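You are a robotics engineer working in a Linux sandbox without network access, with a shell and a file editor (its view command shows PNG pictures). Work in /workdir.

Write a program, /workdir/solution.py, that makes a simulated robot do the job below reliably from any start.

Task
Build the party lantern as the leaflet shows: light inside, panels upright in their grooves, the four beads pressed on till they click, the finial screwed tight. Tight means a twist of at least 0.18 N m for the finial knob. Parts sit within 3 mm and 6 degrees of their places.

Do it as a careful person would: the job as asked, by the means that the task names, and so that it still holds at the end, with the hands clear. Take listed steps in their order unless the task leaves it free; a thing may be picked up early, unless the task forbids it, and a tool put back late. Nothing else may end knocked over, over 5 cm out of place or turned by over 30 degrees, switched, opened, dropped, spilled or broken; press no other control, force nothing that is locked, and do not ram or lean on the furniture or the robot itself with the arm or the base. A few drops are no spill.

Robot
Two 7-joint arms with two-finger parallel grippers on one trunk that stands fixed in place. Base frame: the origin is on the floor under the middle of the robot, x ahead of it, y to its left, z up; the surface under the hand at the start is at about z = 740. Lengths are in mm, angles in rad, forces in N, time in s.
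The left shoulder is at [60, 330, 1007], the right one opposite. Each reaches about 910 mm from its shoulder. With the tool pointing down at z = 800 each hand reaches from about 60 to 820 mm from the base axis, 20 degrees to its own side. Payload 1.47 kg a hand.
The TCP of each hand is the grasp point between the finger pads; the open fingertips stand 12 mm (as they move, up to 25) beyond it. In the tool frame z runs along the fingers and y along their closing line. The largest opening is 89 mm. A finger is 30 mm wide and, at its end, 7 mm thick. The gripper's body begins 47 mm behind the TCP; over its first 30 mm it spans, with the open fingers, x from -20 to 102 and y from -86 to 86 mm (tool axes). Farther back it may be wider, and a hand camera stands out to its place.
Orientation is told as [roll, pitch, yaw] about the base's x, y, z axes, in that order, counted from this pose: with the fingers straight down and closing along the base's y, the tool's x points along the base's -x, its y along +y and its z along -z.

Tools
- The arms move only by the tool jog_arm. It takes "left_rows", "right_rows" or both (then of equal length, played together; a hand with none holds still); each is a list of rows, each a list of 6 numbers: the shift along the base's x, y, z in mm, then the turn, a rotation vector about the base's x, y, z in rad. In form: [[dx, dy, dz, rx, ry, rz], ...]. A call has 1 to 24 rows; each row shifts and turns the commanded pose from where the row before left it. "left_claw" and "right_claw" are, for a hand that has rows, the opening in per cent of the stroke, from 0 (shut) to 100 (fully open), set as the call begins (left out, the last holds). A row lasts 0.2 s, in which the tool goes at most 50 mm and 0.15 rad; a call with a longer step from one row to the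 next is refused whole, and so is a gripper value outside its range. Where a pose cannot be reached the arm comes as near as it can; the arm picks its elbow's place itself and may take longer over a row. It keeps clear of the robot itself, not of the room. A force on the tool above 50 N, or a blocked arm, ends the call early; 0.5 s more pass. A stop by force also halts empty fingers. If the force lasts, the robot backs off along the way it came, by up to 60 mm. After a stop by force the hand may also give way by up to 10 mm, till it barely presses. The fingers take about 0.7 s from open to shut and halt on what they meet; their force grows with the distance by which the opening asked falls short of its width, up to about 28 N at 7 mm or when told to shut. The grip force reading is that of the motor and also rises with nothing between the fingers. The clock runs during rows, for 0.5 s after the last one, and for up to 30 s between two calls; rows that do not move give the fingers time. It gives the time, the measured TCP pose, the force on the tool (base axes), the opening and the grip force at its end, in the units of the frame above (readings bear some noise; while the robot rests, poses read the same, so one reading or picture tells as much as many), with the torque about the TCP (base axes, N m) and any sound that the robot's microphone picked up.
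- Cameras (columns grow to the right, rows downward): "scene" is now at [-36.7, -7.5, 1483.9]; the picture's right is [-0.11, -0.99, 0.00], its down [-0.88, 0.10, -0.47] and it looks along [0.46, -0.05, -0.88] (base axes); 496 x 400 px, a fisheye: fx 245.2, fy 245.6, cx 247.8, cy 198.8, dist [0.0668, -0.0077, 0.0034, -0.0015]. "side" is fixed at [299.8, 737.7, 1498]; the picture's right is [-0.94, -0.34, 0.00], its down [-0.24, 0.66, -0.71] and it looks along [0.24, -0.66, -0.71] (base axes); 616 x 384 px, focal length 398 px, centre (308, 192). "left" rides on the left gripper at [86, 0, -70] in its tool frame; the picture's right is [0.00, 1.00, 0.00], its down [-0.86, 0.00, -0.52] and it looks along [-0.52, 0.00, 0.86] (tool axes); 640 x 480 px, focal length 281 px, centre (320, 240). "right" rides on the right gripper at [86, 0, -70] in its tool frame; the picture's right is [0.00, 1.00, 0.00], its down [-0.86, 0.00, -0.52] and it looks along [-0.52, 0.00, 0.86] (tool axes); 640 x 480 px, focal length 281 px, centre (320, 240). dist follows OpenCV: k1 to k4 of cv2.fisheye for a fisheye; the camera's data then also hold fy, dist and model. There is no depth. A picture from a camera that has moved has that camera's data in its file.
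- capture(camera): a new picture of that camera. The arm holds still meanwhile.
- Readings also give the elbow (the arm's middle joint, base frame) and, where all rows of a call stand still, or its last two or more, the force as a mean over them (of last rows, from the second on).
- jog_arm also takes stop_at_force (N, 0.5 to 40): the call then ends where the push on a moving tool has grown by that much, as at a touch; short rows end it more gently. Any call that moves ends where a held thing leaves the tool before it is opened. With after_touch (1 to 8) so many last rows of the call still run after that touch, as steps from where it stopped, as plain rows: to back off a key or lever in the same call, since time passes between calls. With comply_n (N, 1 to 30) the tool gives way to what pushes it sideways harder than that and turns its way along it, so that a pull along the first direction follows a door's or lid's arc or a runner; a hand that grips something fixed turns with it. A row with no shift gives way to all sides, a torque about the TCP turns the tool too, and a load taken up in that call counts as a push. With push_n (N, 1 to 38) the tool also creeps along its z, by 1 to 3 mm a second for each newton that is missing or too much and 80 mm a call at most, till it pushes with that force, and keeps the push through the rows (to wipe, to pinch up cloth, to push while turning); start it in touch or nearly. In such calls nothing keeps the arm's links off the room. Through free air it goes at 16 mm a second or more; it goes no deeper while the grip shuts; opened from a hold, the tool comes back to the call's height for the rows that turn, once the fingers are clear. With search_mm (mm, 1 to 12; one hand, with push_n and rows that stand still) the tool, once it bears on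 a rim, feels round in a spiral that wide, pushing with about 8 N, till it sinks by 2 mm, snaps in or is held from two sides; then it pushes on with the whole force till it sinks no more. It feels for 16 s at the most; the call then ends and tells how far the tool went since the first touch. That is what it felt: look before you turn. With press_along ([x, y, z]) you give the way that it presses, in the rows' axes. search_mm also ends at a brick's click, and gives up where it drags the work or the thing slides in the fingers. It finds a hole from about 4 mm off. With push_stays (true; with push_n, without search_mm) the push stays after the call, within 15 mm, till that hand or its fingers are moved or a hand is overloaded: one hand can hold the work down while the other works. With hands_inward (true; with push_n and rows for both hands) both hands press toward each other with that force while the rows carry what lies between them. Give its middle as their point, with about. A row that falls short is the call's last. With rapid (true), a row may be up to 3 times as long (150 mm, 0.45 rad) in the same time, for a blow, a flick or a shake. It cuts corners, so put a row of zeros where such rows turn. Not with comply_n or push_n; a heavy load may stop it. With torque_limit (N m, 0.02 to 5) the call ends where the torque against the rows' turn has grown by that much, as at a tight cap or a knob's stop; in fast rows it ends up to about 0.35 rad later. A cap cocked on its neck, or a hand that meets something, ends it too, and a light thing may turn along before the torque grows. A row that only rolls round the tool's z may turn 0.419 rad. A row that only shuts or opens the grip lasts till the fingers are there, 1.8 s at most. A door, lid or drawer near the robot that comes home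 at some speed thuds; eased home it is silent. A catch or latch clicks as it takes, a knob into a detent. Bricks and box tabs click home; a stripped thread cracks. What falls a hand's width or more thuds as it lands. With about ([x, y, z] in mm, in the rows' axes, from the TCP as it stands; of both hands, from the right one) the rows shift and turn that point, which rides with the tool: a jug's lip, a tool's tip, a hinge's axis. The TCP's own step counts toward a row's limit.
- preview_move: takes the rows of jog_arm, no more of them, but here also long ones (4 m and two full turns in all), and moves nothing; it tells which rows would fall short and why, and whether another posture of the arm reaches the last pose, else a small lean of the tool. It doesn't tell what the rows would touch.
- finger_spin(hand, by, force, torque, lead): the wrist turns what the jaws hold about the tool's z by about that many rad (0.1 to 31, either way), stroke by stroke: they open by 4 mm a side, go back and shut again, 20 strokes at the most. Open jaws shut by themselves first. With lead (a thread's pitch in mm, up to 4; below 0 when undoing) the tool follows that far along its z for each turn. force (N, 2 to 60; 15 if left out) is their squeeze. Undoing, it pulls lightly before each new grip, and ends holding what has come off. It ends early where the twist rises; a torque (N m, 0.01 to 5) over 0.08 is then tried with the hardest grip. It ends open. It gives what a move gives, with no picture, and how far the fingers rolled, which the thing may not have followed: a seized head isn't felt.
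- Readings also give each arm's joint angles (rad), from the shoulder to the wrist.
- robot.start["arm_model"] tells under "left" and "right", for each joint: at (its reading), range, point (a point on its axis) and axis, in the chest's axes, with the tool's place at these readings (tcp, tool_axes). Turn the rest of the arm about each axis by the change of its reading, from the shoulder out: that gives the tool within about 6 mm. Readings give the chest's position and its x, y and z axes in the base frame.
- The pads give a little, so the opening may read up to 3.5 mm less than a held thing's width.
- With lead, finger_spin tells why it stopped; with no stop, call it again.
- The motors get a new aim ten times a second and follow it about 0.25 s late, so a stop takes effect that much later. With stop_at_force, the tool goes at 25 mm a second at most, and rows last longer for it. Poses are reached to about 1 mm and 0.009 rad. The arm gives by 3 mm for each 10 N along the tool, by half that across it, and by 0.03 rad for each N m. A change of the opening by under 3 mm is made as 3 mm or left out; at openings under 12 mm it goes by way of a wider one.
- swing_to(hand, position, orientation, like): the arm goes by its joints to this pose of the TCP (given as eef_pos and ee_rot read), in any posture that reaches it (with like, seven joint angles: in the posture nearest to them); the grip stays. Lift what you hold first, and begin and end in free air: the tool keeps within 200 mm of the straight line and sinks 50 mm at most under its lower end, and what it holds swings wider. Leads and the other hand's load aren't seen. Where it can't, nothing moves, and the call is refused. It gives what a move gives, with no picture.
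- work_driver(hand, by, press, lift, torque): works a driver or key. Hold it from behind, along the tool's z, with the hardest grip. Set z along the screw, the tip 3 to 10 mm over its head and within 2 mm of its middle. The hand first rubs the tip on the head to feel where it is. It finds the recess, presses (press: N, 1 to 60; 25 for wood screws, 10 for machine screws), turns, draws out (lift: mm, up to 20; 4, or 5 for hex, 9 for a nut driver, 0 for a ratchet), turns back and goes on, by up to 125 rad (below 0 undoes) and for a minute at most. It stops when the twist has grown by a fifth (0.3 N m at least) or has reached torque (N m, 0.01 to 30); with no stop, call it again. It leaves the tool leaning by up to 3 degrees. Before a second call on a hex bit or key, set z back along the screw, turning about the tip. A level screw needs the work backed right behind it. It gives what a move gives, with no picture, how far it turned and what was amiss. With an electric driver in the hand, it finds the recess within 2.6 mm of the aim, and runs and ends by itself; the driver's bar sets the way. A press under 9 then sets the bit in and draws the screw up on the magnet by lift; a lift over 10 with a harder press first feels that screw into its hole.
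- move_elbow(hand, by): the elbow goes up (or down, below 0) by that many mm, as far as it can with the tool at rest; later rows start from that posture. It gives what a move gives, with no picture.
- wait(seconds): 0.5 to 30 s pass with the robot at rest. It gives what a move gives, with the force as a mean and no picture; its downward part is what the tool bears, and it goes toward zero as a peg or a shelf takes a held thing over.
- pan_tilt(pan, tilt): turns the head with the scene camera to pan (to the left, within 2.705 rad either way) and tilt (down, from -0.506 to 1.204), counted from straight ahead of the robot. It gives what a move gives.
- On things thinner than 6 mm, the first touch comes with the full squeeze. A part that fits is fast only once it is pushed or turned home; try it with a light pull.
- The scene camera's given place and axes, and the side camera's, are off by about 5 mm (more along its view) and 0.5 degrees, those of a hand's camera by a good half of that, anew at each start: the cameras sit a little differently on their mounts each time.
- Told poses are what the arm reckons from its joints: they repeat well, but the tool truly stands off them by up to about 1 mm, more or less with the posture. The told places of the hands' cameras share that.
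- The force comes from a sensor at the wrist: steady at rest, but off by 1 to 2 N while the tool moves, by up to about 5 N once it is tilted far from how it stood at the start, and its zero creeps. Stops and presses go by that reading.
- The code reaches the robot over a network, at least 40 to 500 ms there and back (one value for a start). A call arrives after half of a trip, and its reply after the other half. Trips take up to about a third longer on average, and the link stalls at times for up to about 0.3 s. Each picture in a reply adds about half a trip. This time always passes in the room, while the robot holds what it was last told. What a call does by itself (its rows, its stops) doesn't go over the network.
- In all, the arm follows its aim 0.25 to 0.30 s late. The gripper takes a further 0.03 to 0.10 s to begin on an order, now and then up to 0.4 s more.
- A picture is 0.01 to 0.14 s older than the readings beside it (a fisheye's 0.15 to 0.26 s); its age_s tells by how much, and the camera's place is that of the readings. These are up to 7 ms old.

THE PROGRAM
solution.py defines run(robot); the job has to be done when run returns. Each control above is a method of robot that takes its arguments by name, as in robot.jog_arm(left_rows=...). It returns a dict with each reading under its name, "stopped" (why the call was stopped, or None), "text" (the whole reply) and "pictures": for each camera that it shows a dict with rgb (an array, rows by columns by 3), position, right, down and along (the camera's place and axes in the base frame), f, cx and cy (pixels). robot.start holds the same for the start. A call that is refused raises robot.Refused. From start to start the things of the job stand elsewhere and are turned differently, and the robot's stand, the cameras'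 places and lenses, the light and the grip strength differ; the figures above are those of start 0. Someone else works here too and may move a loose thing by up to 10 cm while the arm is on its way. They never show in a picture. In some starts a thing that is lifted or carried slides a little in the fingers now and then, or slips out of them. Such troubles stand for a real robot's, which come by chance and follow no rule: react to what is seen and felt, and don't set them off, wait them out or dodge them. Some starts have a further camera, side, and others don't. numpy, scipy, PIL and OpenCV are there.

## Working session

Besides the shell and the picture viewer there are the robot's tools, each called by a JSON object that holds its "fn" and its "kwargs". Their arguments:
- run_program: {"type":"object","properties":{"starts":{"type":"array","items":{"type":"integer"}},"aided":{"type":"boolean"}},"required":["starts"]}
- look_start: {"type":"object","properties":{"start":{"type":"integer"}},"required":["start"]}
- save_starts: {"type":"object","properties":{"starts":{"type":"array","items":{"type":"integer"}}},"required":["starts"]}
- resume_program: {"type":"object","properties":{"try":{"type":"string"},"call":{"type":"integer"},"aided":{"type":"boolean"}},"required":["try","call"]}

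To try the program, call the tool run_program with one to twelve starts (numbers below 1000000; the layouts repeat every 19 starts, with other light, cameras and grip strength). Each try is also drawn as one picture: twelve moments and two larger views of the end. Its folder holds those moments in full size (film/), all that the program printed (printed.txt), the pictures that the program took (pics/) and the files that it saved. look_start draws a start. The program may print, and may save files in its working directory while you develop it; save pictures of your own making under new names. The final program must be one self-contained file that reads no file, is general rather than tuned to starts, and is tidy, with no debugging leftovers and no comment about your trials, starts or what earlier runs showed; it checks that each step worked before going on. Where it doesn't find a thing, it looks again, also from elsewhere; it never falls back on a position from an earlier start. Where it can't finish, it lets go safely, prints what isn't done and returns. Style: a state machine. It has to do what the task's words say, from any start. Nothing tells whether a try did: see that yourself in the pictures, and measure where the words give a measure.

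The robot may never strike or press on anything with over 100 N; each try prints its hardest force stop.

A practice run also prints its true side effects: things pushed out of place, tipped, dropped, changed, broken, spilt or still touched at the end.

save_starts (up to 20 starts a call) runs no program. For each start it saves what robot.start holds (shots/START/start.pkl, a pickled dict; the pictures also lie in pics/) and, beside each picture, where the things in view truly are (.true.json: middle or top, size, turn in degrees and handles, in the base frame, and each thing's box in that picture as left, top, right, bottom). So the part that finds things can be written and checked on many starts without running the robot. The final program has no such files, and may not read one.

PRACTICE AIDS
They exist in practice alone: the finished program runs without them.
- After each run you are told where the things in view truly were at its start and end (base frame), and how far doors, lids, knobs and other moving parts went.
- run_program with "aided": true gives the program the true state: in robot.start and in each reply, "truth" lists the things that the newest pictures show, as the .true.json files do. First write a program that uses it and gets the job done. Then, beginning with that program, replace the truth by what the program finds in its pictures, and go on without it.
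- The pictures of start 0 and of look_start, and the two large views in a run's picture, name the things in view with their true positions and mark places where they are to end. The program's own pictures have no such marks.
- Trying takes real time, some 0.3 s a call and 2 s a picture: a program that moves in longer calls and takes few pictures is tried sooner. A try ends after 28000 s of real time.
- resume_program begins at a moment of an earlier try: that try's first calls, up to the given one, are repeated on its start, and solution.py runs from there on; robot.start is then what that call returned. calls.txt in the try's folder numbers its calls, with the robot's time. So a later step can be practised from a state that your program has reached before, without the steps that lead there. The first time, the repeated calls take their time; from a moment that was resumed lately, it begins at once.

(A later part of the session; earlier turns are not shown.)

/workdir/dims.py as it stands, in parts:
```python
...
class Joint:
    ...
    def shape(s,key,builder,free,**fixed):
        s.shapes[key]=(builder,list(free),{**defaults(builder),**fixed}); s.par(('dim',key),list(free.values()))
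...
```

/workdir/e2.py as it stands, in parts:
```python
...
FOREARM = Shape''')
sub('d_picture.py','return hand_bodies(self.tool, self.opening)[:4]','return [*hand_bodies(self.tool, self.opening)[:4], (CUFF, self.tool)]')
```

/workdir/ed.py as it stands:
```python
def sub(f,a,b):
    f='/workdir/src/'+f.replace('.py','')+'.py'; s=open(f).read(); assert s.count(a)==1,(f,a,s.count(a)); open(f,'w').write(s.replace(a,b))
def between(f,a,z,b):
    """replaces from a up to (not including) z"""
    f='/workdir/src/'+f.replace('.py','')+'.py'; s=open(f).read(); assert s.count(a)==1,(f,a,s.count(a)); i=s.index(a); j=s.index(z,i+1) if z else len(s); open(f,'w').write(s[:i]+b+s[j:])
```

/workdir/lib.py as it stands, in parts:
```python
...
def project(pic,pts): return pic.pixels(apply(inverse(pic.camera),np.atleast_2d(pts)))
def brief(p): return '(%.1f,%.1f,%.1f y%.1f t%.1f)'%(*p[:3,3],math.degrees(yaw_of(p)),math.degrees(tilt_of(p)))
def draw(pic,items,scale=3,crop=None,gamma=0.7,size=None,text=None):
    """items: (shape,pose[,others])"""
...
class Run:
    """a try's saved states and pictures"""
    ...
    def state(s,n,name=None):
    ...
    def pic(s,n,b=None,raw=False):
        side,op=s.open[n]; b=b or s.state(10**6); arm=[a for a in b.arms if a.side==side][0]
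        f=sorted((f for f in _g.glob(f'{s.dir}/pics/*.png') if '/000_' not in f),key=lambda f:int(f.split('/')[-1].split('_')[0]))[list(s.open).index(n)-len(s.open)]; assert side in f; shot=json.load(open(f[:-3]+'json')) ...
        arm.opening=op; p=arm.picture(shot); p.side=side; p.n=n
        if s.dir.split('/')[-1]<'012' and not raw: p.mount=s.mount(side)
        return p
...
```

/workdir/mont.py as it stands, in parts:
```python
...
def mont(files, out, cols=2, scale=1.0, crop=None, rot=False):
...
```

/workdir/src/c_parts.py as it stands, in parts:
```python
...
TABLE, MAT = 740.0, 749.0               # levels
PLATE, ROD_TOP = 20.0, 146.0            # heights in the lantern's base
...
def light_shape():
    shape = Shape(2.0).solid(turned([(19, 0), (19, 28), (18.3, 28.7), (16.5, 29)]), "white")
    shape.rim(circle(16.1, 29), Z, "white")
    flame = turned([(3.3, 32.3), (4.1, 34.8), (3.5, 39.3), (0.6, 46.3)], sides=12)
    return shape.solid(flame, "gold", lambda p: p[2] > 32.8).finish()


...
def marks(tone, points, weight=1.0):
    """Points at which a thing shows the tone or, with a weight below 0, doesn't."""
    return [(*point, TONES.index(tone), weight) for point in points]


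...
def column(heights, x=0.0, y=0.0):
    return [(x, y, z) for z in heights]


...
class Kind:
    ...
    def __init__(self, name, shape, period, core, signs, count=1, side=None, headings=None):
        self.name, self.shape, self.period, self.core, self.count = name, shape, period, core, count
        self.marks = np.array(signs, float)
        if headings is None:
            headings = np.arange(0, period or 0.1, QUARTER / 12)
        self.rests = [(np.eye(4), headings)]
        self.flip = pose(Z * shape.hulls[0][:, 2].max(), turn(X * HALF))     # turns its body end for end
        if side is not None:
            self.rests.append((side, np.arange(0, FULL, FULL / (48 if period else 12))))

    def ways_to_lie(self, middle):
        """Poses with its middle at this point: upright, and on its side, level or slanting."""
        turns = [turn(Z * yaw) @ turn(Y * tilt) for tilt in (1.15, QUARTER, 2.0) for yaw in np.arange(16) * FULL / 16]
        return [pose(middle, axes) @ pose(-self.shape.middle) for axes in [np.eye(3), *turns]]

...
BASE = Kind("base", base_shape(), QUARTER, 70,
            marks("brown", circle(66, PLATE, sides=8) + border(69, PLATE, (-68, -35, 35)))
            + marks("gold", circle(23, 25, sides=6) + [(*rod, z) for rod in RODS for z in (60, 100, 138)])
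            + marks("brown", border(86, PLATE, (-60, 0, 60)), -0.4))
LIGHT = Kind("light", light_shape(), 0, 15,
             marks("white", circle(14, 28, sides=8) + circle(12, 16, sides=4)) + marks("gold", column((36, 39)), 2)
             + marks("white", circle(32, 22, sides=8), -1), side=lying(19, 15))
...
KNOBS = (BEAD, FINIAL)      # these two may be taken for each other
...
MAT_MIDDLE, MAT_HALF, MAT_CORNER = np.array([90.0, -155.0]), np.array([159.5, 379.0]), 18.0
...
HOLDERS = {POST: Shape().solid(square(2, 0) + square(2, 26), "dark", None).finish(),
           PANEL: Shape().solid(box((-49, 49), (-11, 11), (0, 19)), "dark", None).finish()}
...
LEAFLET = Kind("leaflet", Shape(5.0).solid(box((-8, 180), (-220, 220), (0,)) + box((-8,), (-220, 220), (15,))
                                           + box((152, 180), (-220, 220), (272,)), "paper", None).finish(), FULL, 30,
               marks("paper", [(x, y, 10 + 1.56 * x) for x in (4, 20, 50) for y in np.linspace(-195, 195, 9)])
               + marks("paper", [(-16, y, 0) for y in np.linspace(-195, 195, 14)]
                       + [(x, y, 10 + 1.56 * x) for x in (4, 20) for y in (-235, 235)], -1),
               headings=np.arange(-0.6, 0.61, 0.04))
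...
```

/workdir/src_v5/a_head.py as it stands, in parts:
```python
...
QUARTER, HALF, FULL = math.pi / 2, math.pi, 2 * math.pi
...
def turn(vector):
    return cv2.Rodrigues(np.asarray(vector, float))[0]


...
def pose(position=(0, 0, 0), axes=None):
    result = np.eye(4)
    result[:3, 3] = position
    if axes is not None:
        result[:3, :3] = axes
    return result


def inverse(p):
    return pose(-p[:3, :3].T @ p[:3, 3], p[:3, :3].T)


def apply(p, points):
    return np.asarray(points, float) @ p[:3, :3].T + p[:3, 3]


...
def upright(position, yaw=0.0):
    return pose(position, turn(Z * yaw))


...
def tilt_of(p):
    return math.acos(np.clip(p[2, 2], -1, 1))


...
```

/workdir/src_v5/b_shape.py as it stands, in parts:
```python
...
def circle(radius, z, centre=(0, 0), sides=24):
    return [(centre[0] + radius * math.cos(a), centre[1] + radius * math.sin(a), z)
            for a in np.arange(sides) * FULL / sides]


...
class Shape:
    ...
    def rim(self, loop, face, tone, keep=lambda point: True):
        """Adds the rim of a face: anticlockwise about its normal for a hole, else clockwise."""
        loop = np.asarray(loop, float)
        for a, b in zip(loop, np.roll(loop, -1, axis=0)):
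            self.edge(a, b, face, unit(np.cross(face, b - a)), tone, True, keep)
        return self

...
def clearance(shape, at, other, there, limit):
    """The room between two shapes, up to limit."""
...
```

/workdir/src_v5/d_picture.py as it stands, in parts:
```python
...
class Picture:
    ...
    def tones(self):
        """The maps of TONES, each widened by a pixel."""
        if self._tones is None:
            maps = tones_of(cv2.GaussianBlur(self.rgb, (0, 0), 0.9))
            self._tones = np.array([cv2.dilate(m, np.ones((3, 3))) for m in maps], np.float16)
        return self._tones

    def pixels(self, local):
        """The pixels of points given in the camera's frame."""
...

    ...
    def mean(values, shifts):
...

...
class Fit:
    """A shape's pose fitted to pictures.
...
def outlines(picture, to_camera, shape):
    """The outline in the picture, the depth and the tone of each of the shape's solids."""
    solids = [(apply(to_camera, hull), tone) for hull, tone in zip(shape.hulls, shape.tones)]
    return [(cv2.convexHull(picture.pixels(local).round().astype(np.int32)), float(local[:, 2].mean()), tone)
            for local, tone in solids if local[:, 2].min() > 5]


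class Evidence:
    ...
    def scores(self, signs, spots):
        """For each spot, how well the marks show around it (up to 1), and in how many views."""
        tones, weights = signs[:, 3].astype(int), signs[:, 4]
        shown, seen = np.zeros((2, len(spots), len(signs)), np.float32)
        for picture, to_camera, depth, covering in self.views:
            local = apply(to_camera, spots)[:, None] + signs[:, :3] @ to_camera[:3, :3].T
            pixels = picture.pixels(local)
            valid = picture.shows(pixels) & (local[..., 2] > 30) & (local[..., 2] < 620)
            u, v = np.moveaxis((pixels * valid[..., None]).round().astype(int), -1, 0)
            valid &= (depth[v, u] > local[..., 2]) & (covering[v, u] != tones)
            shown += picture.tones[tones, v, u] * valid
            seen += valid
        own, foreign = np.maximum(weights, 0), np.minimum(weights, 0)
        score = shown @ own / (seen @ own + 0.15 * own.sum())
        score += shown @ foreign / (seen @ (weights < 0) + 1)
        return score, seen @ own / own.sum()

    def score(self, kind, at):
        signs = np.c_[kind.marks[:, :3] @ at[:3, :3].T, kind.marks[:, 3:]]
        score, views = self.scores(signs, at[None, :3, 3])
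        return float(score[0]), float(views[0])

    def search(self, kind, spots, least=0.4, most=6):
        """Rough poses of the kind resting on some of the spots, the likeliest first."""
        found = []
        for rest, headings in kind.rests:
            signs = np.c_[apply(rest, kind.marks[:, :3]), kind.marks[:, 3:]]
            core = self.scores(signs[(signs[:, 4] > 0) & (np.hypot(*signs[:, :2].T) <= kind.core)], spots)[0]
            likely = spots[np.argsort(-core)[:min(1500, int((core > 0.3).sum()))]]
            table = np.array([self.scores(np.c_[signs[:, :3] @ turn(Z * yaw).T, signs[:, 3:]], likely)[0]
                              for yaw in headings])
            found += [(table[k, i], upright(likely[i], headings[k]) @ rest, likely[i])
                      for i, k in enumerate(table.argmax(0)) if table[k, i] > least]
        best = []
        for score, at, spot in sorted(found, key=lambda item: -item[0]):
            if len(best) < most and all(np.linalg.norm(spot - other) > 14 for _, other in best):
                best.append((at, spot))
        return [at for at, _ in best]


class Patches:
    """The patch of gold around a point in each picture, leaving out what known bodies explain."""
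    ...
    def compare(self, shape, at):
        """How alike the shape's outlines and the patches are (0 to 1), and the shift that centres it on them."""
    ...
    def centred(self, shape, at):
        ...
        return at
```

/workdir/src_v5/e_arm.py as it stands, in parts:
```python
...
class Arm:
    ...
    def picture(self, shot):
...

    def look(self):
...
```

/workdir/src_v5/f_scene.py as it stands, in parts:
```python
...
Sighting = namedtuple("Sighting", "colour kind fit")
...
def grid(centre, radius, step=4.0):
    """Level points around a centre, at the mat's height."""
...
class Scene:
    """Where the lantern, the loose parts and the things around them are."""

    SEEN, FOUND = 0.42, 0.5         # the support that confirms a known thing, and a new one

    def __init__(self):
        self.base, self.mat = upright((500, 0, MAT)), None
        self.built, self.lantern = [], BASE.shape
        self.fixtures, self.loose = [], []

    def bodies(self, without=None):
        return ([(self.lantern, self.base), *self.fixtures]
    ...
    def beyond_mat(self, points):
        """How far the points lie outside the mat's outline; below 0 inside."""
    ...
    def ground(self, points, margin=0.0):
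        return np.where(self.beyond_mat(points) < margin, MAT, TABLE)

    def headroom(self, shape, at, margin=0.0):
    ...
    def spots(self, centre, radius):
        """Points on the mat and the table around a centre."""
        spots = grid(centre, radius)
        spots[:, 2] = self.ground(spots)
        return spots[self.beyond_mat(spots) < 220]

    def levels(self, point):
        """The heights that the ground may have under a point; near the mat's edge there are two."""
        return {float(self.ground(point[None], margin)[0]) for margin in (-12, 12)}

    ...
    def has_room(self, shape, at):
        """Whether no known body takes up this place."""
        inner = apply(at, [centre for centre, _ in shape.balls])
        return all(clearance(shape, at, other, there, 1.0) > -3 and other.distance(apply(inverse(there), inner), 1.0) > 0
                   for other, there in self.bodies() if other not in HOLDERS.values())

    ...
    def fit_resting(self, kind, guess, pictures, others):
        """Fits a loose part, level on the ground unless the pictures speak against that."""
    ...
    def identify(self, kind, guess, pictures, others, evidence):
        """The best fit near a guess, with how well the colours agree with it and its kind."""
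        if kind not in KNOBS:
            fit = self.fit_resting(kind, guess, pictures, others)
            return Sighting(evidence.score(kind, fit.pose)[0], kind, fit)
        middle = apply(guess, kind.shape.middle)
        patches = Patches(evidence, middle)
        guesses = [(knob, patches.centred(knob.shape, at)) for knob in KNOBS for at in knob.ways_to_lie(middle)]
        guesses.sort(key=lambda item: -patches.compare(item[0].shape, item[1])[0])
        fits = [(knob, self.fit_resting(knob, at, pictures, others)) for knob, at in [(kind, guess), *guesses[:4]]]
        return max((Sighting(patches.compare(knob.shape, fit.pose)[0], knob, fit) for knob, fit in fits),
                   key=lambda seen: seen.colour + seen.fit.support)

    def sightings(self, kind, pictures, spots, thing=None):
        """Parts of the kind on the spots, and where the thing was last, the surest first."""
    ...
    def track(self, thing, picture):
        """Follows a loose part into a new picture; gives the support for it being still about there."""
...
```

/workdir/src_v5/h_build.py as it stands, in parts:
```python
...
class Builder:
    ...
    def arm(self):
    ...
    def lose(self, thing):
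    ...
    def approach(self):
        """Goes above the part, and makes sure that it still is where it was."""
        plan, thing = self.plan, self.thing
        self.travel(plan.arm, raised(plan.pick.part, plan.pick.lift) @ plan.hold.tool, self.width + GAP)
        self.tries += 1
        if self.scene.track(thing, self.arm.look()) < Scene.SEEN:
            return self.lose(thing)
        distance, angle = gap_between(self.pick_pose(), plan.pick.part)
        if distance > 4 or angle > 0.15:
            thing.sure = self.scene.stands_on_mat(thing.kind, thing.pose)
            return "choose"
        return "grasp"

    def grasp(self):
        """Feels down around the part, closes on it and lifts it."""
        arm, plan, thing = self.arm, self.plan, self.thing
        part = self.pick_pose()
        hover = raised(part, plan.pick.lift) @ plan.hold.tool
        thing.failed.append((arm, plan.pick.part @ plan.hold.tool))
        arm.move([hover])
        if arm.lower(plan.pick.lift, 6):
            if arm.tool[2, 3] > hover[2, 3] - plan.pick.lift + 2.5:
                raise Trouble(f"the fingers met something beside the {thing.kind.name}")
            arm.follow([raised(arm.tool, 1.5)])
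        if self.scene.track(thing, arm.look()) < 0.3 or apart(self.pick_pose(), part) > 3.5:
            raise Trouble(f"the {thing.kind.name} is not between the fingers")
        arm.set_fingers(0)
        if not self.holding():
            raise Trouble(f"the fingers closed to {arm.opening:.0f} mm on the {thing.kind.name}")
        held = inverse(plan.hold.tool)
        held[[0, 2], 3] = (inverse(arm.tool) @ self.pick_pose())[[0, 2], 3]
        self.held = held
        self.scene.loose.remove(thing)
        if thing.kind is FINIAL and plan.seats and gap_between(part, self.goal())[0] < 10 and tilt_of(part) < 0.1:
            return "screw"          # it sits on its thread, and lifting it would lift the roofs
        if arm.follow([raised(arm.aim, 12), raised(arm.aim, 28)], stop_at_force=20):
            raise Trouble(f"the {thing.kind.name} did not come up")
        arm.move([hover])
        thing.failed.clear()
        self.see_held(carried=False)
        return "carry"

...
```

View /workdir/v/a.png

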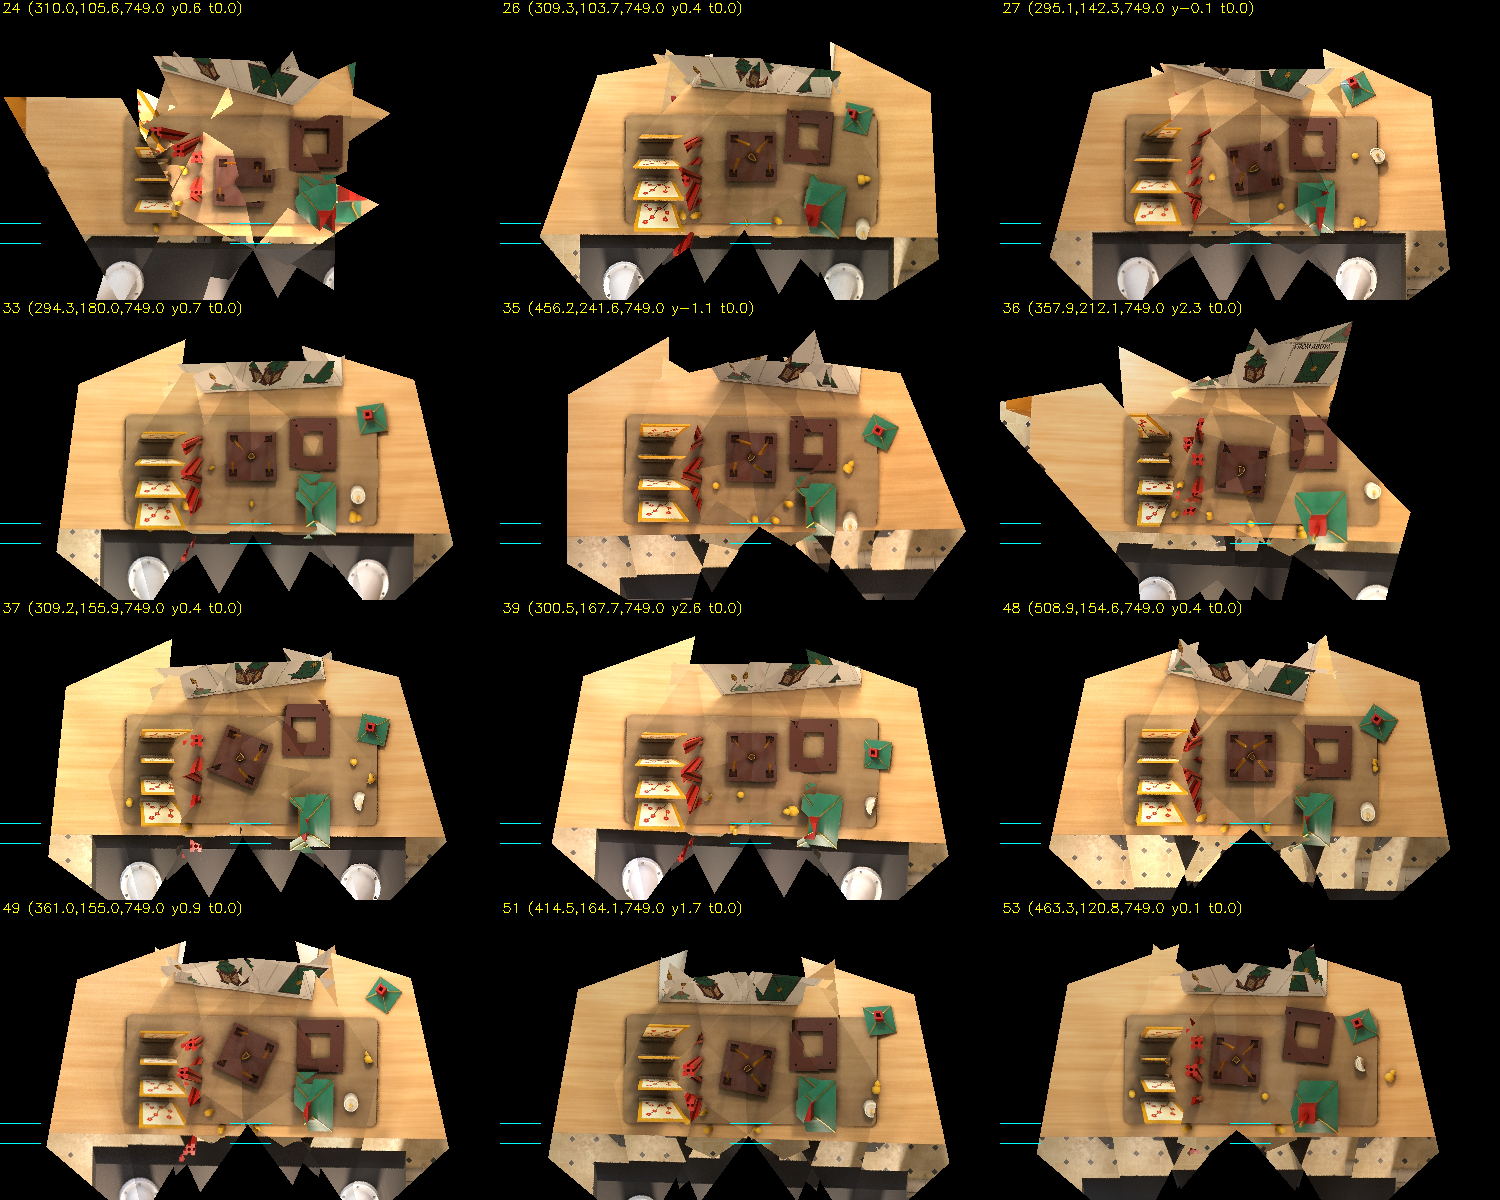

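```bash
cd /workdir; cat > e1.py <<'E'
from ed import *
sub('c_parts','''    def ways_to_lie(self, middle):''','''    def marks_in(self, at):
        """Its marks about the origin, turned as in this pose; if it lies, none is above or below it."""
        signs = np.c_[self.marks[:, :3] @ at[:3, :3].T, self.marks[:, 3:]]
        across = np.abs(self.marks[:, :2] @ at[2, :2])
        return signs[(signs[:, 4] > 0) | (across < 10) | (tilt_of(at) < 1)]

    def ways_to_lie(self, middle):''')
sub('d_picture','''        signs = np.c_[kind.marks[:, :3] @ at[:3, :3].T, kind.marks[:, 3:]]
        score, views = self.scores(signs, at[None, :3, 3])
        return float(score[0]), float(views[0])
''','''        return float(self.scores(kind.marks_in(at), at[None, :3, 3])[0])
''')
sub('d_picture','''            signs = np.c_[apply(rest, kind.marks[:, :3]), kind.marks[:, 3:]]
            core = self.scores(signs[(signs[:, 4] > 0) & (np.hypot(*signs[:, :2].T) <= kind.core)], spots)[0]
''','''            signs = kind.marks_in(rest) + np.r_[rest[:3, 3], 0, 0]
            core = self.scores(signs[(signs[:, 4] > 0) & (np.hypot(*signs[:, :2].T) <= kind.core)], spots)
''')
sub('d_picture','''signs[:, 3:]], likely)[0]''','''signs[:, 3:]], likely)''')
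sub('d_picture','''how well the marks show around it (up to 1), and in how many views.''','''how well the marks show around it (up to 1).''')
sub('d_picture','''        score = shown @ own / (seen @ own + 0.15 * own.sum())
        score += shown @ foreign / (seen @ (weights < 0) + 1)
        return score, seen @ own / own.sum()
''','''        return shown @ own / (seen @ own + 0.15 * own.sum()) + shown @ foreign / (seen @ (weights < 0) + 1)
''')
sub('d_picture','''    """The outline in the picture, the depth and the tone of each of the shape's solids."""
    solids = [(apply(to_camera, hull), tone) for hull, tone in zip(shape.hulls, shape.tones)]
    return [(cv2.convexHull(picture.pixels(local).round().astype(np.int32)), float(local[:, 2].mean()), tone)
            for local, tone in solids if local[:, 2].min() > 5]
''','''    """For each of the shape's solids: its outline in the picture, the depth beyond which it hides, and its tone."""
    solids = [(apply(to_camera, hull), np.max if np.ptp(hull[:, 2]) <= PLATE else np.mean, tone)
              for hull, tone in zip(shape.hulls, shape.tones)]
    return [(cv2.convexHull(picture.pixels(local).round().astype(np.int32)), float(depth(local[:, 2])), tone)
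            for local, depth, tone in solids if local[:, 2].min() > 5]
''')
sub('f_scene','''        return np.where(self.beyond_mat(points) < margin, MAT, TABLE)
''','''        """The heights of the base's plate, the mat or the table under the points."""
        on_plate = np.abs(apply(inverse(self.base), points)[:, :2]).max(1) < BASE.shape.high[0] + margin
        return np.where(on_plate, MAT + PLATE, np.where(self.beyond_mat(points) < margin, MAT, TABLE))
''')
sub('f_scene','''        """Points on the mat and the table around a centre."""
        spots = grid(centre, radius)
        spots[:, 2] = self.ground(spots)
        return spots[self.beyond_mat(spots) < 220]
''','''        """Points on the ground around a centre; the table ends a little in front of the mat."""
        spots = grid(centre, radius)
        spots[:, 2] = self.ground(spots)
        in_front = MAT_MIDDLE[0] - MAT_HALF[0] - apply(inverse(self.mat), spots)[:, 0]
        return spots[(self.beyond_mat(spots) < 220) & (in_front < 60)]
''')
sub('f_scene','''near the mat's edge there are two''','''near an edge there are two''')
sub('f_scene','''            fit = self.fit_resting(kind, guess, pictures, others)
            return Sighting(evidence.score(kind, fit.pose)[0], kind, fit)
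        middle = apply(guess, kind.shape.middle)
        patches = Patches(evidence, middle)
        guesses = [(knob, patches.centred(knob.shape, at)) for knob in KNOBS for at in knob.ways_to_lie(middle)]
        guesses.sort(key=lambda item: -patches.compare(item[0].shape, item[1])[0])
        fits = [(knob, self.fit_resting(knob, at, pictures, others)) for knob, at in [(kind, guess), *guesses[:4]]]
        return max((Sighting(patches.compare(knob.shape, fit.pose)[0], knob, fit) for knob, fit in fits),
                   key=lambda seen: seen.colour + seen.fit.support)
''','''            fits = [self.fit_resting(kind, guess, pictures, others)]
            if kind is LIGHT and tilt_of(guess) > 1:
                fits.append(self.fit_resting(kind, fits[0].pose @ kind.flip, pictures, others))
            found = [Sighting(evidence.score(kind, fit.pose), kind, fit) for fit in fits]
        else:
            middle = apply(guess, kind.shape.middle)
            patches = Patches(evidence, middle)
            guesses = [(knob, patches.centred(knob.shape, at)) for knob in KNOBS for at in knob.ways_to_lie(middle)]
            guesses.sort(key=lambda item: -patches.compare(item[0].shape, item[1])[0])
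            fits = [(knob, self.fit_resting(knob, at, pictures, others)) for knob, at in [(kind, guess), *guesses[:4]]]
            found = [Sighting(patches.compare(knob.shape, fit.pose)[0], knob, fit) for knob, fit in fits]
        return max(found, key=lambda seen: seen.colour + seen.fit.support)
''')
sub('c_parts','''self.flip = pose(Z * shape.hulls[0][:, 2].max(), turn(X * HALF))''','''self.flip = pose(Z * shape.hulls[0][:, 2].max(), turn(Y * HALF))''')
E
python3 e1.py; grep -n "scores(\|\.score(" src/*.py t1[5-9].py | grep -v "def \|level_"; cat > t18.py <<'E'
from lib import *
import lib
def nt(*a):
    if a[0]=='candidate': print('     cand',a[1],brief(a[2]),brief(a[3]),'%.2f %d %.2f'%a[4:])
for name,pt,ns in (('018_start3',(315,-426,759),[(48,),(50,),(52,),(52,54),(58,60)]),('018_start8',(368,-338,768),[(59,),(61,63),(65,)]),('018_start1',(415,-51,792),[(41,),(43,45),(47,),(49,51)]),('018_start0',(708,226,764),[(45,),(51,53),(57,59)])):
    r=Run(name); b=r.state(ns[0][0]); sc=b.scene; sc.loose=[t for t in sc.loose if t.kind is not LIGHT]; print(name,pt)
    for n in ns:
        ps=[r.pic(k,b) for k in n]; t=time.time()
        S=sc.sightings(LIGHT,ps,sc.spots(np.array(pt,float),200))
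        print('  ',n,[(brief(pose(apply(s.fit.pose,LIGHT.shape.middle),s.fit.pose[:3,:3])),round(s.fit.support,2),round(s.colour,2),sc.has_room(LIGHT.shape,s.fit.pose)) for s in S[:2]],round(time.time()-t,1))
E
python3 t18.py
```

```text
src/d_picture.py:278:        return float(self.scores(kind.marks_in(at), at[None, :3, 3])[0])
src/d_picture.py:285:            core = self.scores(signs[(signs[:, 4] > 0) & (np.hypot(*signs[:, :2].T) <= kind.core)], spots)
src/d_picture.py:287:            table = np.array([self.scores(np.c_[signs[:, :3] @ turn(Z * yaw).T, signs[:, 3:]], likely)
src/f_scene.py:120:            found = [Sighting(evidence.score(kind, fit.pose), kind, fit) for fit in fits]
018_start3 (315, -426, 759)
   (48,) [('(315.5,-426.5,759.0 y-93.6 t90.0)', 0.88, 0.65, True), ('(315.5,-426.5,759.0 y-93.6 t90.0)', 0.86, 0.65, True)] 0.7
   (50,) [('(315.6,-426.6,759.0 y-93.5 t90.0)', 0.85, 0.87, True), ('(315.6,-426.7,759.0 y-93.5 t90.0)', 0.84, 0.86, True)] 0.6
   (52,) [('(315.7,-425.6,760.7 y84.5 t94.8)', 0.69, 0.81, True), ('(315.5,-426.0,759.0 y-93.9 t90.0)', 0.64, 0.68, True)] 0.7
   (52, 54) [('(315.6,-426.3,759.0 y-93.6 t90.0)', 0.78, 0.71, True), ('(315.6,-426.3,759.0 y-93.6 t90.0)', 0.78, 0.71, True)] 1.7
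   (58, 60) [('(316.5,-408.8,759.0 y86.5 t90.0)', 0.69, 0.7, True), ('(315.5,-426.3,759.0 y-93.4 t90.0)', 0.6, 0.74, True)] 1.7
018_start8 (368, -338, 768)
   (59,) [('(366.7,-339.0,768.0 y-95.4 t90.0)', 0.94, 0.65, True), ('(366.7,-339.0,768.0 y-95.3 t90.0)', 0.94, 0.65, True)] 1.0
   (61, 63) [('(367.1,-339.1,768.0 y-95.1 t90.0)', 0.81, 0.72, True), ('(367.1,-339.1,768.0 y-95.1 t90.0)', 0.81, 0.72, True)] 1.7
   (65,) [('(366.9,-339.3,768.0 y-95.4 t90.0)', 0.93, 0.65, True), ('(366.9,-339.3,768.0 y-95.5 t90.0)', 0.93, 0.65, True)] 0.8
018_start1 (415, -51, 792)
   (41,) [('(413.8,-50.4,792.2 y-2.2 t0.0)', 0.92, 0.73, True), ('(413.8,-50.4,792.2 y175.9 t0.0)', 0.91, 0.73, True)] 0.8
   (43, 45) [('(413.5,-55.5,788.0 y-92.7 t90.0)', 0.73, 0.68, True), ('(413.5,-55.6,788.0 y-93.1 t90.0)', 0.72, 0.68, True)] 1.8
   (47,) [('(413.4,-50.6,792.2 y-149.9 t0.0)', 0.89, 0.59, True), ('(395.9,-55.6,768.0 y-164.4 t90.0)', 0.68, 0.65, False)] 1.4
   (49, 51) [('(413.6,-50.5,792.2 y0.2 t0.0)', 0.88, 0.76, True), ('(413.4,-55.8,788.0 y-93.0 t90.0)', 0.58, 0.7, True)] 1.8
018_start0 (708, 226, 764)
   (45,) [] 0.4
   (51, 53) [('(716.9,225.3,759.0 y-4.3 t90.0)', 0.53, 0.73, False)] 1.0
   (57, 59) [('(710.0,225.7,763.2 y-1.1 t0.0)', 0.8, 0.69, False)] 1.1
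```

```bash
cd /workdir; cat > t18.py <<'E'
from lib import *
ims=[]
for name,pt,ns in (('018_start3',(315,-426,759),(58,60)),('018_start1',(415,-51,792),(43,45))):
    r=Run(name); b=r.state(ns[0]); sc=b.scene; sc.loose=[t for t in sc.loose if t.kind is not LIGHT]
    ps=[r.pic(k,b) for k in ns]
    S=sc.sightings(LIGHT,ps,sc.spots(np.array(pt,float),200))
    poses=[s.fit.pose for s in S[:2]] if '3' in name[-1] else [S[0].fit.pose,upright((413.6,-50.5,769))]
    for at in poses:
        for p in ps:
            f=Fit(LIGHT.shape,at,[p],[.3,.3,.3,.002,.002,.002],sc.bodies())
            ims.append(draw(p,[(LIGHT.shape,f.pose)],size=330,gamma=1,text='%d %.2f'%(p.n,f.support)))
    for p in ps:
        u=project(p,pt)[0].astype(int); g=p.tones[2][max(0,u[1]-60):u[1]+60,u[0]-60:u[0]+60].astype('f4')[::-1,::-1]; ims.append(np.dstack([cv2.resize((g*255).astype('u1'),(200,200))]*3))
mont(ims,'v/a.png',6)
E
python3 t18.py
```

```text
(no output)
```

View /workdir/v/a.png

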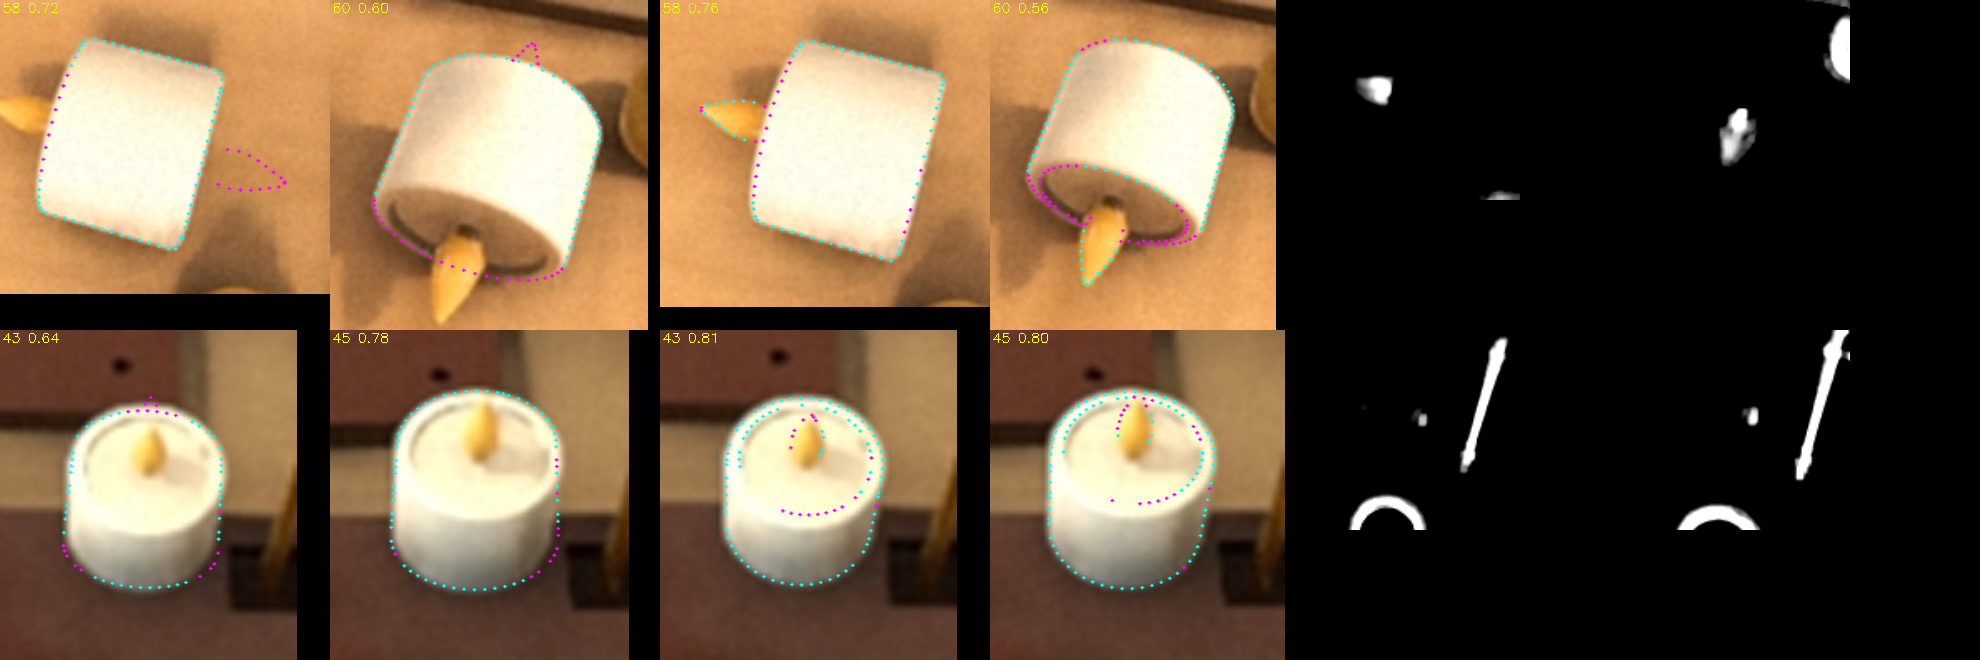

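```bash
cd /workdir; cat > e1.py <<'E'
from ed import *
sub('c_parts','''marks("white", circle(14, 28, sides=8) + circle(12, 16, sides=4)) + marks("gold", column((36, 39)), 2)''','''marks("white", circle(14, 23, sides=6) + circle(14, 6, sides=6)) + marks("gold", column((35, 38)), 3)''')
sub('f_scene','''                fits.append(self.fit_resting(kind, fits[0].pose @ kind.flip, pictures, others))
''','''                flipped = fits[0].pose @ kind.flip
                standing = upright((fits[0].pose + flipped)[:3, 3] / 2 - Z * kind.flip[2, 3] / 2)
                fits += [self.fit_resting(kind, at, pictures, others) for at in (flipped, standing)]
''')
sub('f_scene','''                   for other, there in self.bodies() if other not in HOLDERS.values())''','''                   for other, there in self.bodies() if other not in (*HOLDERS.values(), LEAFLET.shape))''')
E
python3 e1.py; cat > t22.py <<'E'
from lib import *
for name,pt,ns in (('018_start3',(315,-426,759),[(48,),(50,),(52,),(52,54),(58,60)]),('018_start8',(368,-338,768),[(59,),(61,63),(65,)]),('018_start1',(415,-51,792),[(41,),(43,45),(47,),(49,51)]),('018_start0',(708,226,764),[(45,),(51,53),(57,59)])):
    r=Run(name); b=r.state(ns[0][0]); sc=b.scene; sc.loose=[t for t in sc.loose if t.kind is not LIGHT]; print(name,pt)
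    for n in ns:
        ps=[r.pic(k,b) for k in n]; t=time.time()
        S=sc.sightings(LIGHT,ps,sc.spots(np.array(pt,float),200))
        print('  ',n,[(brief(pose(apply(s.fit.pose,LIGHT.shape.middle),s.fit.pose[:3,:3])),round(s.fit.support,2),round(s.colour,2),sc.has_room(LIGHT.shape,s.fit.pose)) for s in S[:2]],round(time.time()-t,1))
print([brief(a) for s,a in sc.fixtures if s is LEAFLET.shape], clearance(LIGHT.shape,upright((708,226,740)),LEAFLET.shape,sc.fixtures[-1][1],30))
E
python3 t22.py; python3 lg.py 018_start3 60 66 -q -w 150 | grep track
```

```text
018_start3 (315, -426, 759)
   (48,) [('(315.5,-426.5,759.0 y-93.6 t90.0)', 0.86, 0.55, True), ('(315.5,-426.5,759.0 y-93.6 t90.0)', 0.86, 0.55, True)] 0.9
   (50,) [('(315.6,-426.7,759.0 y-93.5 t90.0)', 0.84, 0.87, True), ('(328.5,-415.1,759.0 y-2.2 t90.0)', 0.48, 0.58, True)] 0.7
   (52,) [('(315.5,-426.0,759.0 y-93.9 t90.0)', 0.64, 0.86, True), ('(315.5,-425.6,759.0 y-95.4 t90.0)', 0.54, 0.86, True)] 0.8
   (52, 54) [('(315.6,-426.3,759.0 y-93.6 t90.0)', 0.78, 0.76, True), ('(315.6,-426.3,759.0 y-93.6 t90.0)', 0.78, 0.76, True)] 1.8
   (58, 60) [('(315.5,-426.3,759.0 y-93.4 t90.0)', 0.6, 0.83, True), ('(184.5,-557.1,759.0 y-58.7 t90.0)', 0.51, 0.45, True)] 1.5
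018_start8 (368, -338, 768)
   (59,) [('(366.7,-339.0,768.0 y-95.3 t90.0)', 0.94, 0.58, True), ('(366.7,-339.0,768.0 y-95.4 t90.0)', 0.94, 0.58, True)] 1.0
   (61, 63) [('(367.1,-339.1,768.0 y-95.1 t90.0)', 0.81, 0.78, True), ('(367.1,-339.1,768.0 y-95.1 t90.0)', 0.81, 0.78, True)] 1.7
   (65,) [('(366.9,-339.3,768.0 y-95.4 t90.0)', 0.93, 0.58, True), ('(366.9,-339.3,768.0 y-95.5 t90.0)', 0.93, 0.58, True)] 1.0
018_start1 (415, -51, 792)
   (41,) [('(413.8,-50.4,792.2 y-2.2 t0.0)', 0.92, 0.7, True), ('(413.8,-50.4,792.2 y-2.0 t0.0)', 0.92, 0.7, True)] 1.7
   (43, 45) [('(413.7,-50.5,792.2 y2.1 t0.0)', 0.81, 0.8, True), ('(413.7,-50.5,792.2 y1.5 t0.0)', 0.81, 0.8, True)] 2.2
   (47,) [('(413.4,-50.6,792.2 y0.0 t0.0)', 0.89, 0.69, True), ('(413.4,-50.6,792.2 y0.5 t0.0)', 0.89, 0.69, True)] 1.7
   (49, 51) [('(413.6,-50.5,792.2 y0.2 t0.0)', 0.88, 0.76, True), ('(413.6,-50.5,792.2 y0.7 t0.0)', 0.87, 0.76, True)] 2.5
018_start0 (708, 226, 764)
   (45,) [] 0.5
   (51, 53) [('(737.3,217.4,759.0 y152.7 t90.0)', 0.49, 0.63, True)] 1.1
   (57, 59) [] 0.9
['(720.2,85.9,740.0 y-4.6 t0.0)'] -3.5812938738999343
```

```bash
cd /workdir; cat > e1.py <<'E'
from ed import *
sub('c_parts','''(-220, 220), (272,)), "paper", None)''','''(-220, 220), (272,)), "white", None)''')
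E
python3 e1.py; python3 t22.py | tail -4; python3 lg.py 018_start3 58 68 -w 150 | grep -v preview | cut -c1-150
```

```text
   (45,) [('(710.7,226.0,763.2 y5.0 t0.0)', 0.77, 0.72, True), ('(710.7,226.0,763.2 y5.7 t0.0)', 0.77, 0.72, True)] 0.6
   (51, 53) [('(737.3,217.4,759.0 y152.7 t90.0)', 0.49, 0.55, True)] 1.0
   (57, 59) [] 0.8
['(720.2,85.9,740.0 y-4.6 t0.0)'] -3.5812938738999343
# 018_start3
59 R[10.8 17.4 0 0 -0 -1.6]x14 c100.00 -> t131.0 [312.5 -411.0 838.9] [0 -0.002 1.8] F[-0.1 -0.2 -0.1] T[0.02 0.01 -0.01] o88.8
 inspected light (316.8,-403.2,759.0 y-93.4 t90.0) 0.60 0.44 headroom 0.00
== choose call 60 clock 131 real 645 cpu 65 light 17 tries 2
 plan light right 6.06 lean 45.00 0.00 (315.1,-432.3,768.2 y86.6 t45.0) (287.1,-8.9,778.2 y180.0 t45.0) no
 plan light right 6.13 lean 60.00 0.00 (315.3,-429.6,770.3 y86.6 t30.0) (286.5,-3.3,775.5 y150.0 t60.0) no
 plan light right 6.14 lean 45.00 0.00 (315.1,-432.3,768.2 y86.6 t45.0) (288.3,-4.3,778.2 y150.0 t45.0) no
 plan light right 6.39 lean 70.00 0.00 (315.4,-427.6,771.3 y86.6 t20.0) (288.4,-8.9,778.4 y180.0 t60.3) no
```

```bash
cd /workdir; python3 lg.py 018_start3 60 92 -w 170 | grep -v "preview\|candidate\|TRUTH" | cut -c1-170 | head -48; grep preview runs/018_start3/log.txt | sed -n 4,7p | cut -c1-420
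```

```text
# 018_start3
 inspected light (316.8,-403.2,759.0 y-93.4 t90.0) 0.60 0.44 headroom 0.00
== choose call 60 clock 131 real 645 cpu 65 light 17 tries 2
 plan light right 6.06 lean 45.00 0.00 (315.1,-432.3,768.2 y86.6 t45.0) (287.1,-8.9,778.2 y180.0 t45.0) no
 plan light right 6.13 lean 60.00 0.00 (315.3,-429.6,770.3 y86.6 t30.0) (286.5,-3.3,775.5 y150.0 t60.0) no
 plan light right 6.14 lean 45.00 0.00 (315.1,-432.3,768.2 y86.6 t45.0) (288.3,-4.3,778.2 y150.0 t45.0) no
 plan light right 6.39 lean 70.00 0.00 (315.4,-427.6,771.3 y86.6 t20.0) (288.4,-8.9,778.4 y180.0 t60.3) no
 plan light right 6.63 lean 45.00 0.00 (315.1,-432.3,768.2 y86.6 t45.0) (292.7,-11.0,782.6 y-150.0 t35.3) ok
== approach call 70 clock 131 real 662 cpu 67 light 17 tries 2
71 R[3.1 -20.8 -15.5 0.789 0.032 -0.275]x9 c58.43 -> t137.0 [315.0 -431.8 823.6] [0.005 -0.792 1.5] F[-0.1 -0.2 0.1] T[0 -0.02 0.01] o52.0
 track light (317.1,-402.9,759.2 y-93.0 t90.0) 0.40 140 moved 0.33
== choose call 72 clock 137 real 669 cpu 67 light 17 tries 3
== search call 72 clock 137 real 669 cpu 67 light 17 tries 3
73 R[-15.1 -67.7 266.5 -0.788 -0.025 0.212]x15 -> t140.9 [300.3 -500.3 1090.2] [-0.004 -0.002 1.7] F[-0.2 -0.3 -0.3] T[0.03 -0.01 0] o52.0
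74 swing_to hand=right position=[300.0, -500.0, 1090.0] orientation=[0.0, 0.0, 1.744960417959406] like=[0.05, -0.72, -0.44, 2.23, -0.28, 1.58, 1.110335298234316] -> t142.
75 R[23.1 56.7 -176.1 -0.005 0.003 0.256]x8 c100.00 -> t144.4 [322.9 -443.2 914.5] [0.007 0.004 2.0] F[-0.1 0.1 0.3] T[-0.02 0 0] o88.8
77 R[9.0 26.8 -0 0 -0 1.6]x14 c100.00 -> t148.6 [332.7 -416.3 914.0] [0.007 0.007 -2.6] F[-0.3 -0.3 -0.4] T[0.04 -0.04 0] o88.8
79 R[-49.6 64.4 0 0 0 0.152]x3 c100.00 -> t150.9 [282.8 -351.8 914.3] [0.007 0.005 -2.5] F[0 -0.4 -0.3] T[0.03 0 0] o88.8
81 R[-5.1 -28.0 0 -0 -0 -1.7]x15 c100.00 -> t155.4 [277.3 -379.9 914.4] [0.005 0.003 2.1] F[0.3 0.2 -0.1] T[-0.04 0.05 0] o88.8
83 R[8.2 203.6 0 0 -0 0.868]x11 c100.00 -> t159.4 [286.0 -175.5 913.9] [0.007 0.003 3.0] F[-0.1 0.1 -0.1] T[-0.03 -0.01 0] o88.8
85 R[-17.8 21.9 0 0 0 1.6]x14 c100.00 -> t163.4 [267.2 -153.9 913.9] [0.005 0.002 -1.6] F[-0.3 -0.1 0] T[0.01 -0.04 -0.01] o88.8
 found light (317.2,-403.4,759.0 y-95.1 t90.0) 0.83
== choose call 86 clock 163 real 735 cpu 72 light 17 tries 3
== inspect call 86 clock 163 real 735 cpu 72 light 17 tries 3
87 R[33.9 -277.6 -75.0 0 -0 -1.1]x14 c100.00 -> t168.2 [301.0 -430.7 839.6] [0.007 0.004 -2.7] F[-0.1 -0.1 0.2] T[0 -0.01 0] o88.8
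89 R[6.6 19.3 0 -0 -0 -1.6]x14 c100.00 -> t171.9 [308.2 -411.3 839.4] [0.007 0.005 2.0] F[-0.1 -0.5 -0.1] T[0.06 0 0.01] o88.8
 inspected light (316.8,-403.4,759.0 y-93.4 t90.0) 0.64 0.39 headroom 0.00
== choose call 90 clock 172 real 763 cpu 72 light 17 tries 3
 plan light right 6.06 lean 45.00 0.00 (315.1,-432.6,768.2 y86.6 t45.0) (287.1,-8.9,778.2 y180.0 t45.0) no
62 preview_move right_rows=[-24.9 402.6 -20.8 -0.63 -1.2 0.774]x18 -> right hand would fall short: row 12, 13, 14, 15, 16, 17, 18 (row 12: the arm would meet the robot's body; short by 52.0 mm and 0.384 rad; another posture of the arm reaches the last pose)
63 preview_move right_rows=[3.3 -18.1 -14.8 0.526 0.034 -0.282]x9 -> every row is in reach
64 preview_move right_rows=[-25.4 408.2 -23.5 -0.856 -0.99 0.514]x18 -> right hand would fall short: row 11, 12, 13 (row 11: the arm would meet the robot's body; short by 10.0 mm and 0.07 rad; another posture of the arm reaches the last pose)
65 preview_move right_rows=[3.1 -20.8 -15.5 0.789 0.033 -0.275]x9 -> every row is in reach
```

```bash
cd /workdir; cat > e1.py <<'E'
from ed import *
sub('c_parts','''shape.rim(circle(16.1, 29), Z, "white")''','''shape.rim(circle(16.1, 29), Z, "gleam")''')
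sub('h_build','''        if self.scene.track(thing, self.arm.look()) < Scene.SEEN:
            return self.lose(thing)
''','''        support = self.scene.track(thing, self.arm.look())
        if support < Scene.GLIMPSED:
            return self.lose(thing)
        if support < Scene.SEEN:
            thing.failed.append((plan.arm, plan.pick.part @ plan.hold.tool))
            return "inspect"
''')
sub('h_build','''arm.look()) < 0.3 or''','''arm.look()) < Scene.GLIMPSED or''')
sub('f_scene','''    SEEN, FOUND = 0.42, 0.5         # the support that confirms a known thing, and a new one''','''    GLIMPSED, SEEN, FOUND = 0.3, 0.42, 0.5      # the support that hints at a known thing, confirms it, or a new one''')
E
python3 e1.py; cat > t18.py <<'E'
from lib import *
r=Run('018_start3'); b=r.state(70,'approach'); print(b.scene.track(b.thing,r.pic(72,b)))
E
python3 t18.py; python3 t22.py | cut -c1-100; cat t19.py | head -40; grep -h -B1 "== choose" runs/01[4-8]*/log.txt | grep "track " | awk '{print $(NF-3)}' | sort -n | tr '\n' ' '
```

```text
0.6875416189154645
018_start3 (315, -426, 759)
   (48,) [('(315.5,-426.5,759.0 y-93.6 t90.0)', 0.87, 0.55, True), ('(315.5,-426.5,759.0 y-93.6 t90.
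   (50,) [('(315.6,-426.7,759.0 y-93.5 t90.0)', 0.84, 0.87, True), ('(328.5,-415.1,759.0 y-2.2 t90.0
   (52,) [('(315.6,-426.1,759.0 y-93.3 t90.0)', 0.66, 0.86, True), ('(315.5,-425.6,759.0 y-95.4 t90.
   (52, 54) [('(315.6,-426.3,759.0 y-93.6 t90.0)', 0.79, 0.76, True), ('(315.6,-426.3,759.0 y-93.6 t
   (58, 60) [('(315.4,-426.5,759.0 y-93.4 t90.0)', 0.67, 0.83, True), ('(184.5,-557.1,759.0 y-58.7 t
018_start8 (368, -338, 768)
   (59,) [('(366.7,-339.0,768.0 y-95.3 t90.0)', 0.94, 0.58, True)] 1.1
   (61, 63) [('(367.1,-339.1,768.0 y-95.1 t90.0)', 0.81, 0.78, True), ('(367.1,-339.1,768.0 y-95.1 t
   (65,) [('(366.9,-339.3,768.0 y-95.4 t90.0)', 0.93, 0.58, True), ('(366.9,-339.3,768.0 y-95.5 t90.
018_start1 (415, -51, 792)
   (41,) [('(413.8,-50.5,792.2 y-0.5 t0.0)', 0.85, 0.7, True), ('(413.8,-50.5,792.2 y-0.5 t0.0)', 0.
   (43, 45) [('(413.7,-50.6,792.2 y93.7 t0.0)', 0.73, 0.81, True), ('(413.7,-50.6,792.2 y93.3 t0.0)'
   (47,) [('(413.4,-50.6,792.2 y-1.8 t0.0)', 0.82, 0.69, True), ('(413.3,-50.6,792.2 y3.1 t0.0)', 0.
   (49, 51) [('(413.6,-50.5,792.2 y6.7 t0.0)', 0.84, 0.77, True), ('(413.5,-50.5,792.2 y0.5 t0.0)', 
018_start0 (708, 226, 764)
   (45,) [('(710.8,226.0,763.2 y-2.7 t0.0)', 0.77, 0.72, True), ('(705.0,225.6,771.7 y2.2 t8.2)', 0.
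   (51, 53) [] 1.3
   (57, 59) [] 0.9
['(720.2,85.9,740.0 y-4.6 t0.0)'] -3.5812938738999343
"""tracks and checks, refitted with the present sources"""
from lib import *
import glob,re,collections
D=collections.defaultdict(list)
for d in sorted(sum((glob.glob('runs/'+g) for g in sys.argv[1:]),[])):
    r=Run(d[5:]); n=0; st=None
    for l in open(d+'/log.txt'):
        m=re.match(r'(\d+) ',l)
        if m: n=int(m[1])
        m=re.match(r'== (\w+) call (\d+)',l)
        if m: st=(int(m[2]),m[1]); first=True
        m=re.match(r'\s+(checked|track [a-z ]+) \(.*?\) ([\d.]+) (\d+)',l)
        if m and first:
            first=False; b=r.state(*st); K=b.thing.kind
            if K not in (LIGHT,FINIAL,BEAD,PANEL): continue
            p=r.pic(n,b)
            if m[1]=='checked':
                b.scene.track_lantern([p]); place=K.nearest(b.scene.base@b.step.place,b.thing.pose)
                f=max((Fit(K.shape,raised(place,h),[p],[.5,.5,3,.01,.01,.02],b.scene.bodies(b.thing)) for h in (0,*RIMS[K])),key=lambda f:f.support)
            else: f=Fit(K.shape,b.thing.pose,[p],[3,3,.4,.001,.001,.1],b.scene.bodies(b.thing))
            D[(st[1],K.name)].append((f.support,float(m[2]),f.count,int(m[3]),d[5:].replace('_start','/')+':%d'%n))
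for k in sorted(D):
    v=sorted(D[k]); print('%-9s %-7s n%3d med %.2f (was %.2f) low:'%(*k,len(v),np.median([x[0] for x in v]),np.median([x[1] for x in v])),' '.join('%.2f<%.2f n%d<%d %s'%x for x in v[:4]))
    v.sort(key=lambda x:x[0]-x[1]); print('      worst change',' '.join('%.2f<%.2f n%d<%d %s'%x for x in v[:2]))
0.00 0.00 0.00 0.00 0.04 0.06 0.10 0.33 0.34 0.40 0.40 0.41 0.59 0.84 0.89 
```

```bash
cd /workdir; sed -i 's/if K not in (LIGHT,FINIAL,BEAD,PANEL)/if K.name not in __import__("os").environ.get("K","light finial bead panel")/' t19.py; K=light python3 t19.py '017_*' '018_*' '014_*' | cut -c1-200
```

```text
approach  light   n 45 med 0.86 (was 0.86) low: 0.67<0.68 n136<137 018/8:45 0.67<0.41 n64<117 017/24:134 0.68<0.40 n140<138 018/3:102 0.69<0.49 n66<117 017/24:109
      worst change 0.91<0.93 n141<138 014/34:39 0.89<0.90 n138<138 017/37:28
check     light   n 35 med 0.91 (was 0.91) low: 0.35<0.11 n96<95 018/0:45 0.35<0.09 n92<94 018/1:41 0.64<0.84 n88<113 017/36:47 0.71<0.86 n118<94 018/4:45
      worst change 0.64<0.84 n88<113 017/36:47 0.71<0.86 n118<94 018/4:45
grasp     light   n 42 med 0.73 (was 0.70) low: 0.19<0.12 n129<141 017/27:35 0.25<0.22 n133<132 018/8:35 0.45<0.41 n138<140 018/8:48 0.46<0.44 n138<139 018/2:35
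      worst change 0.86<0.87 n138<135 017/26:35 0.78<0.79 n140<140 014/19:35
```

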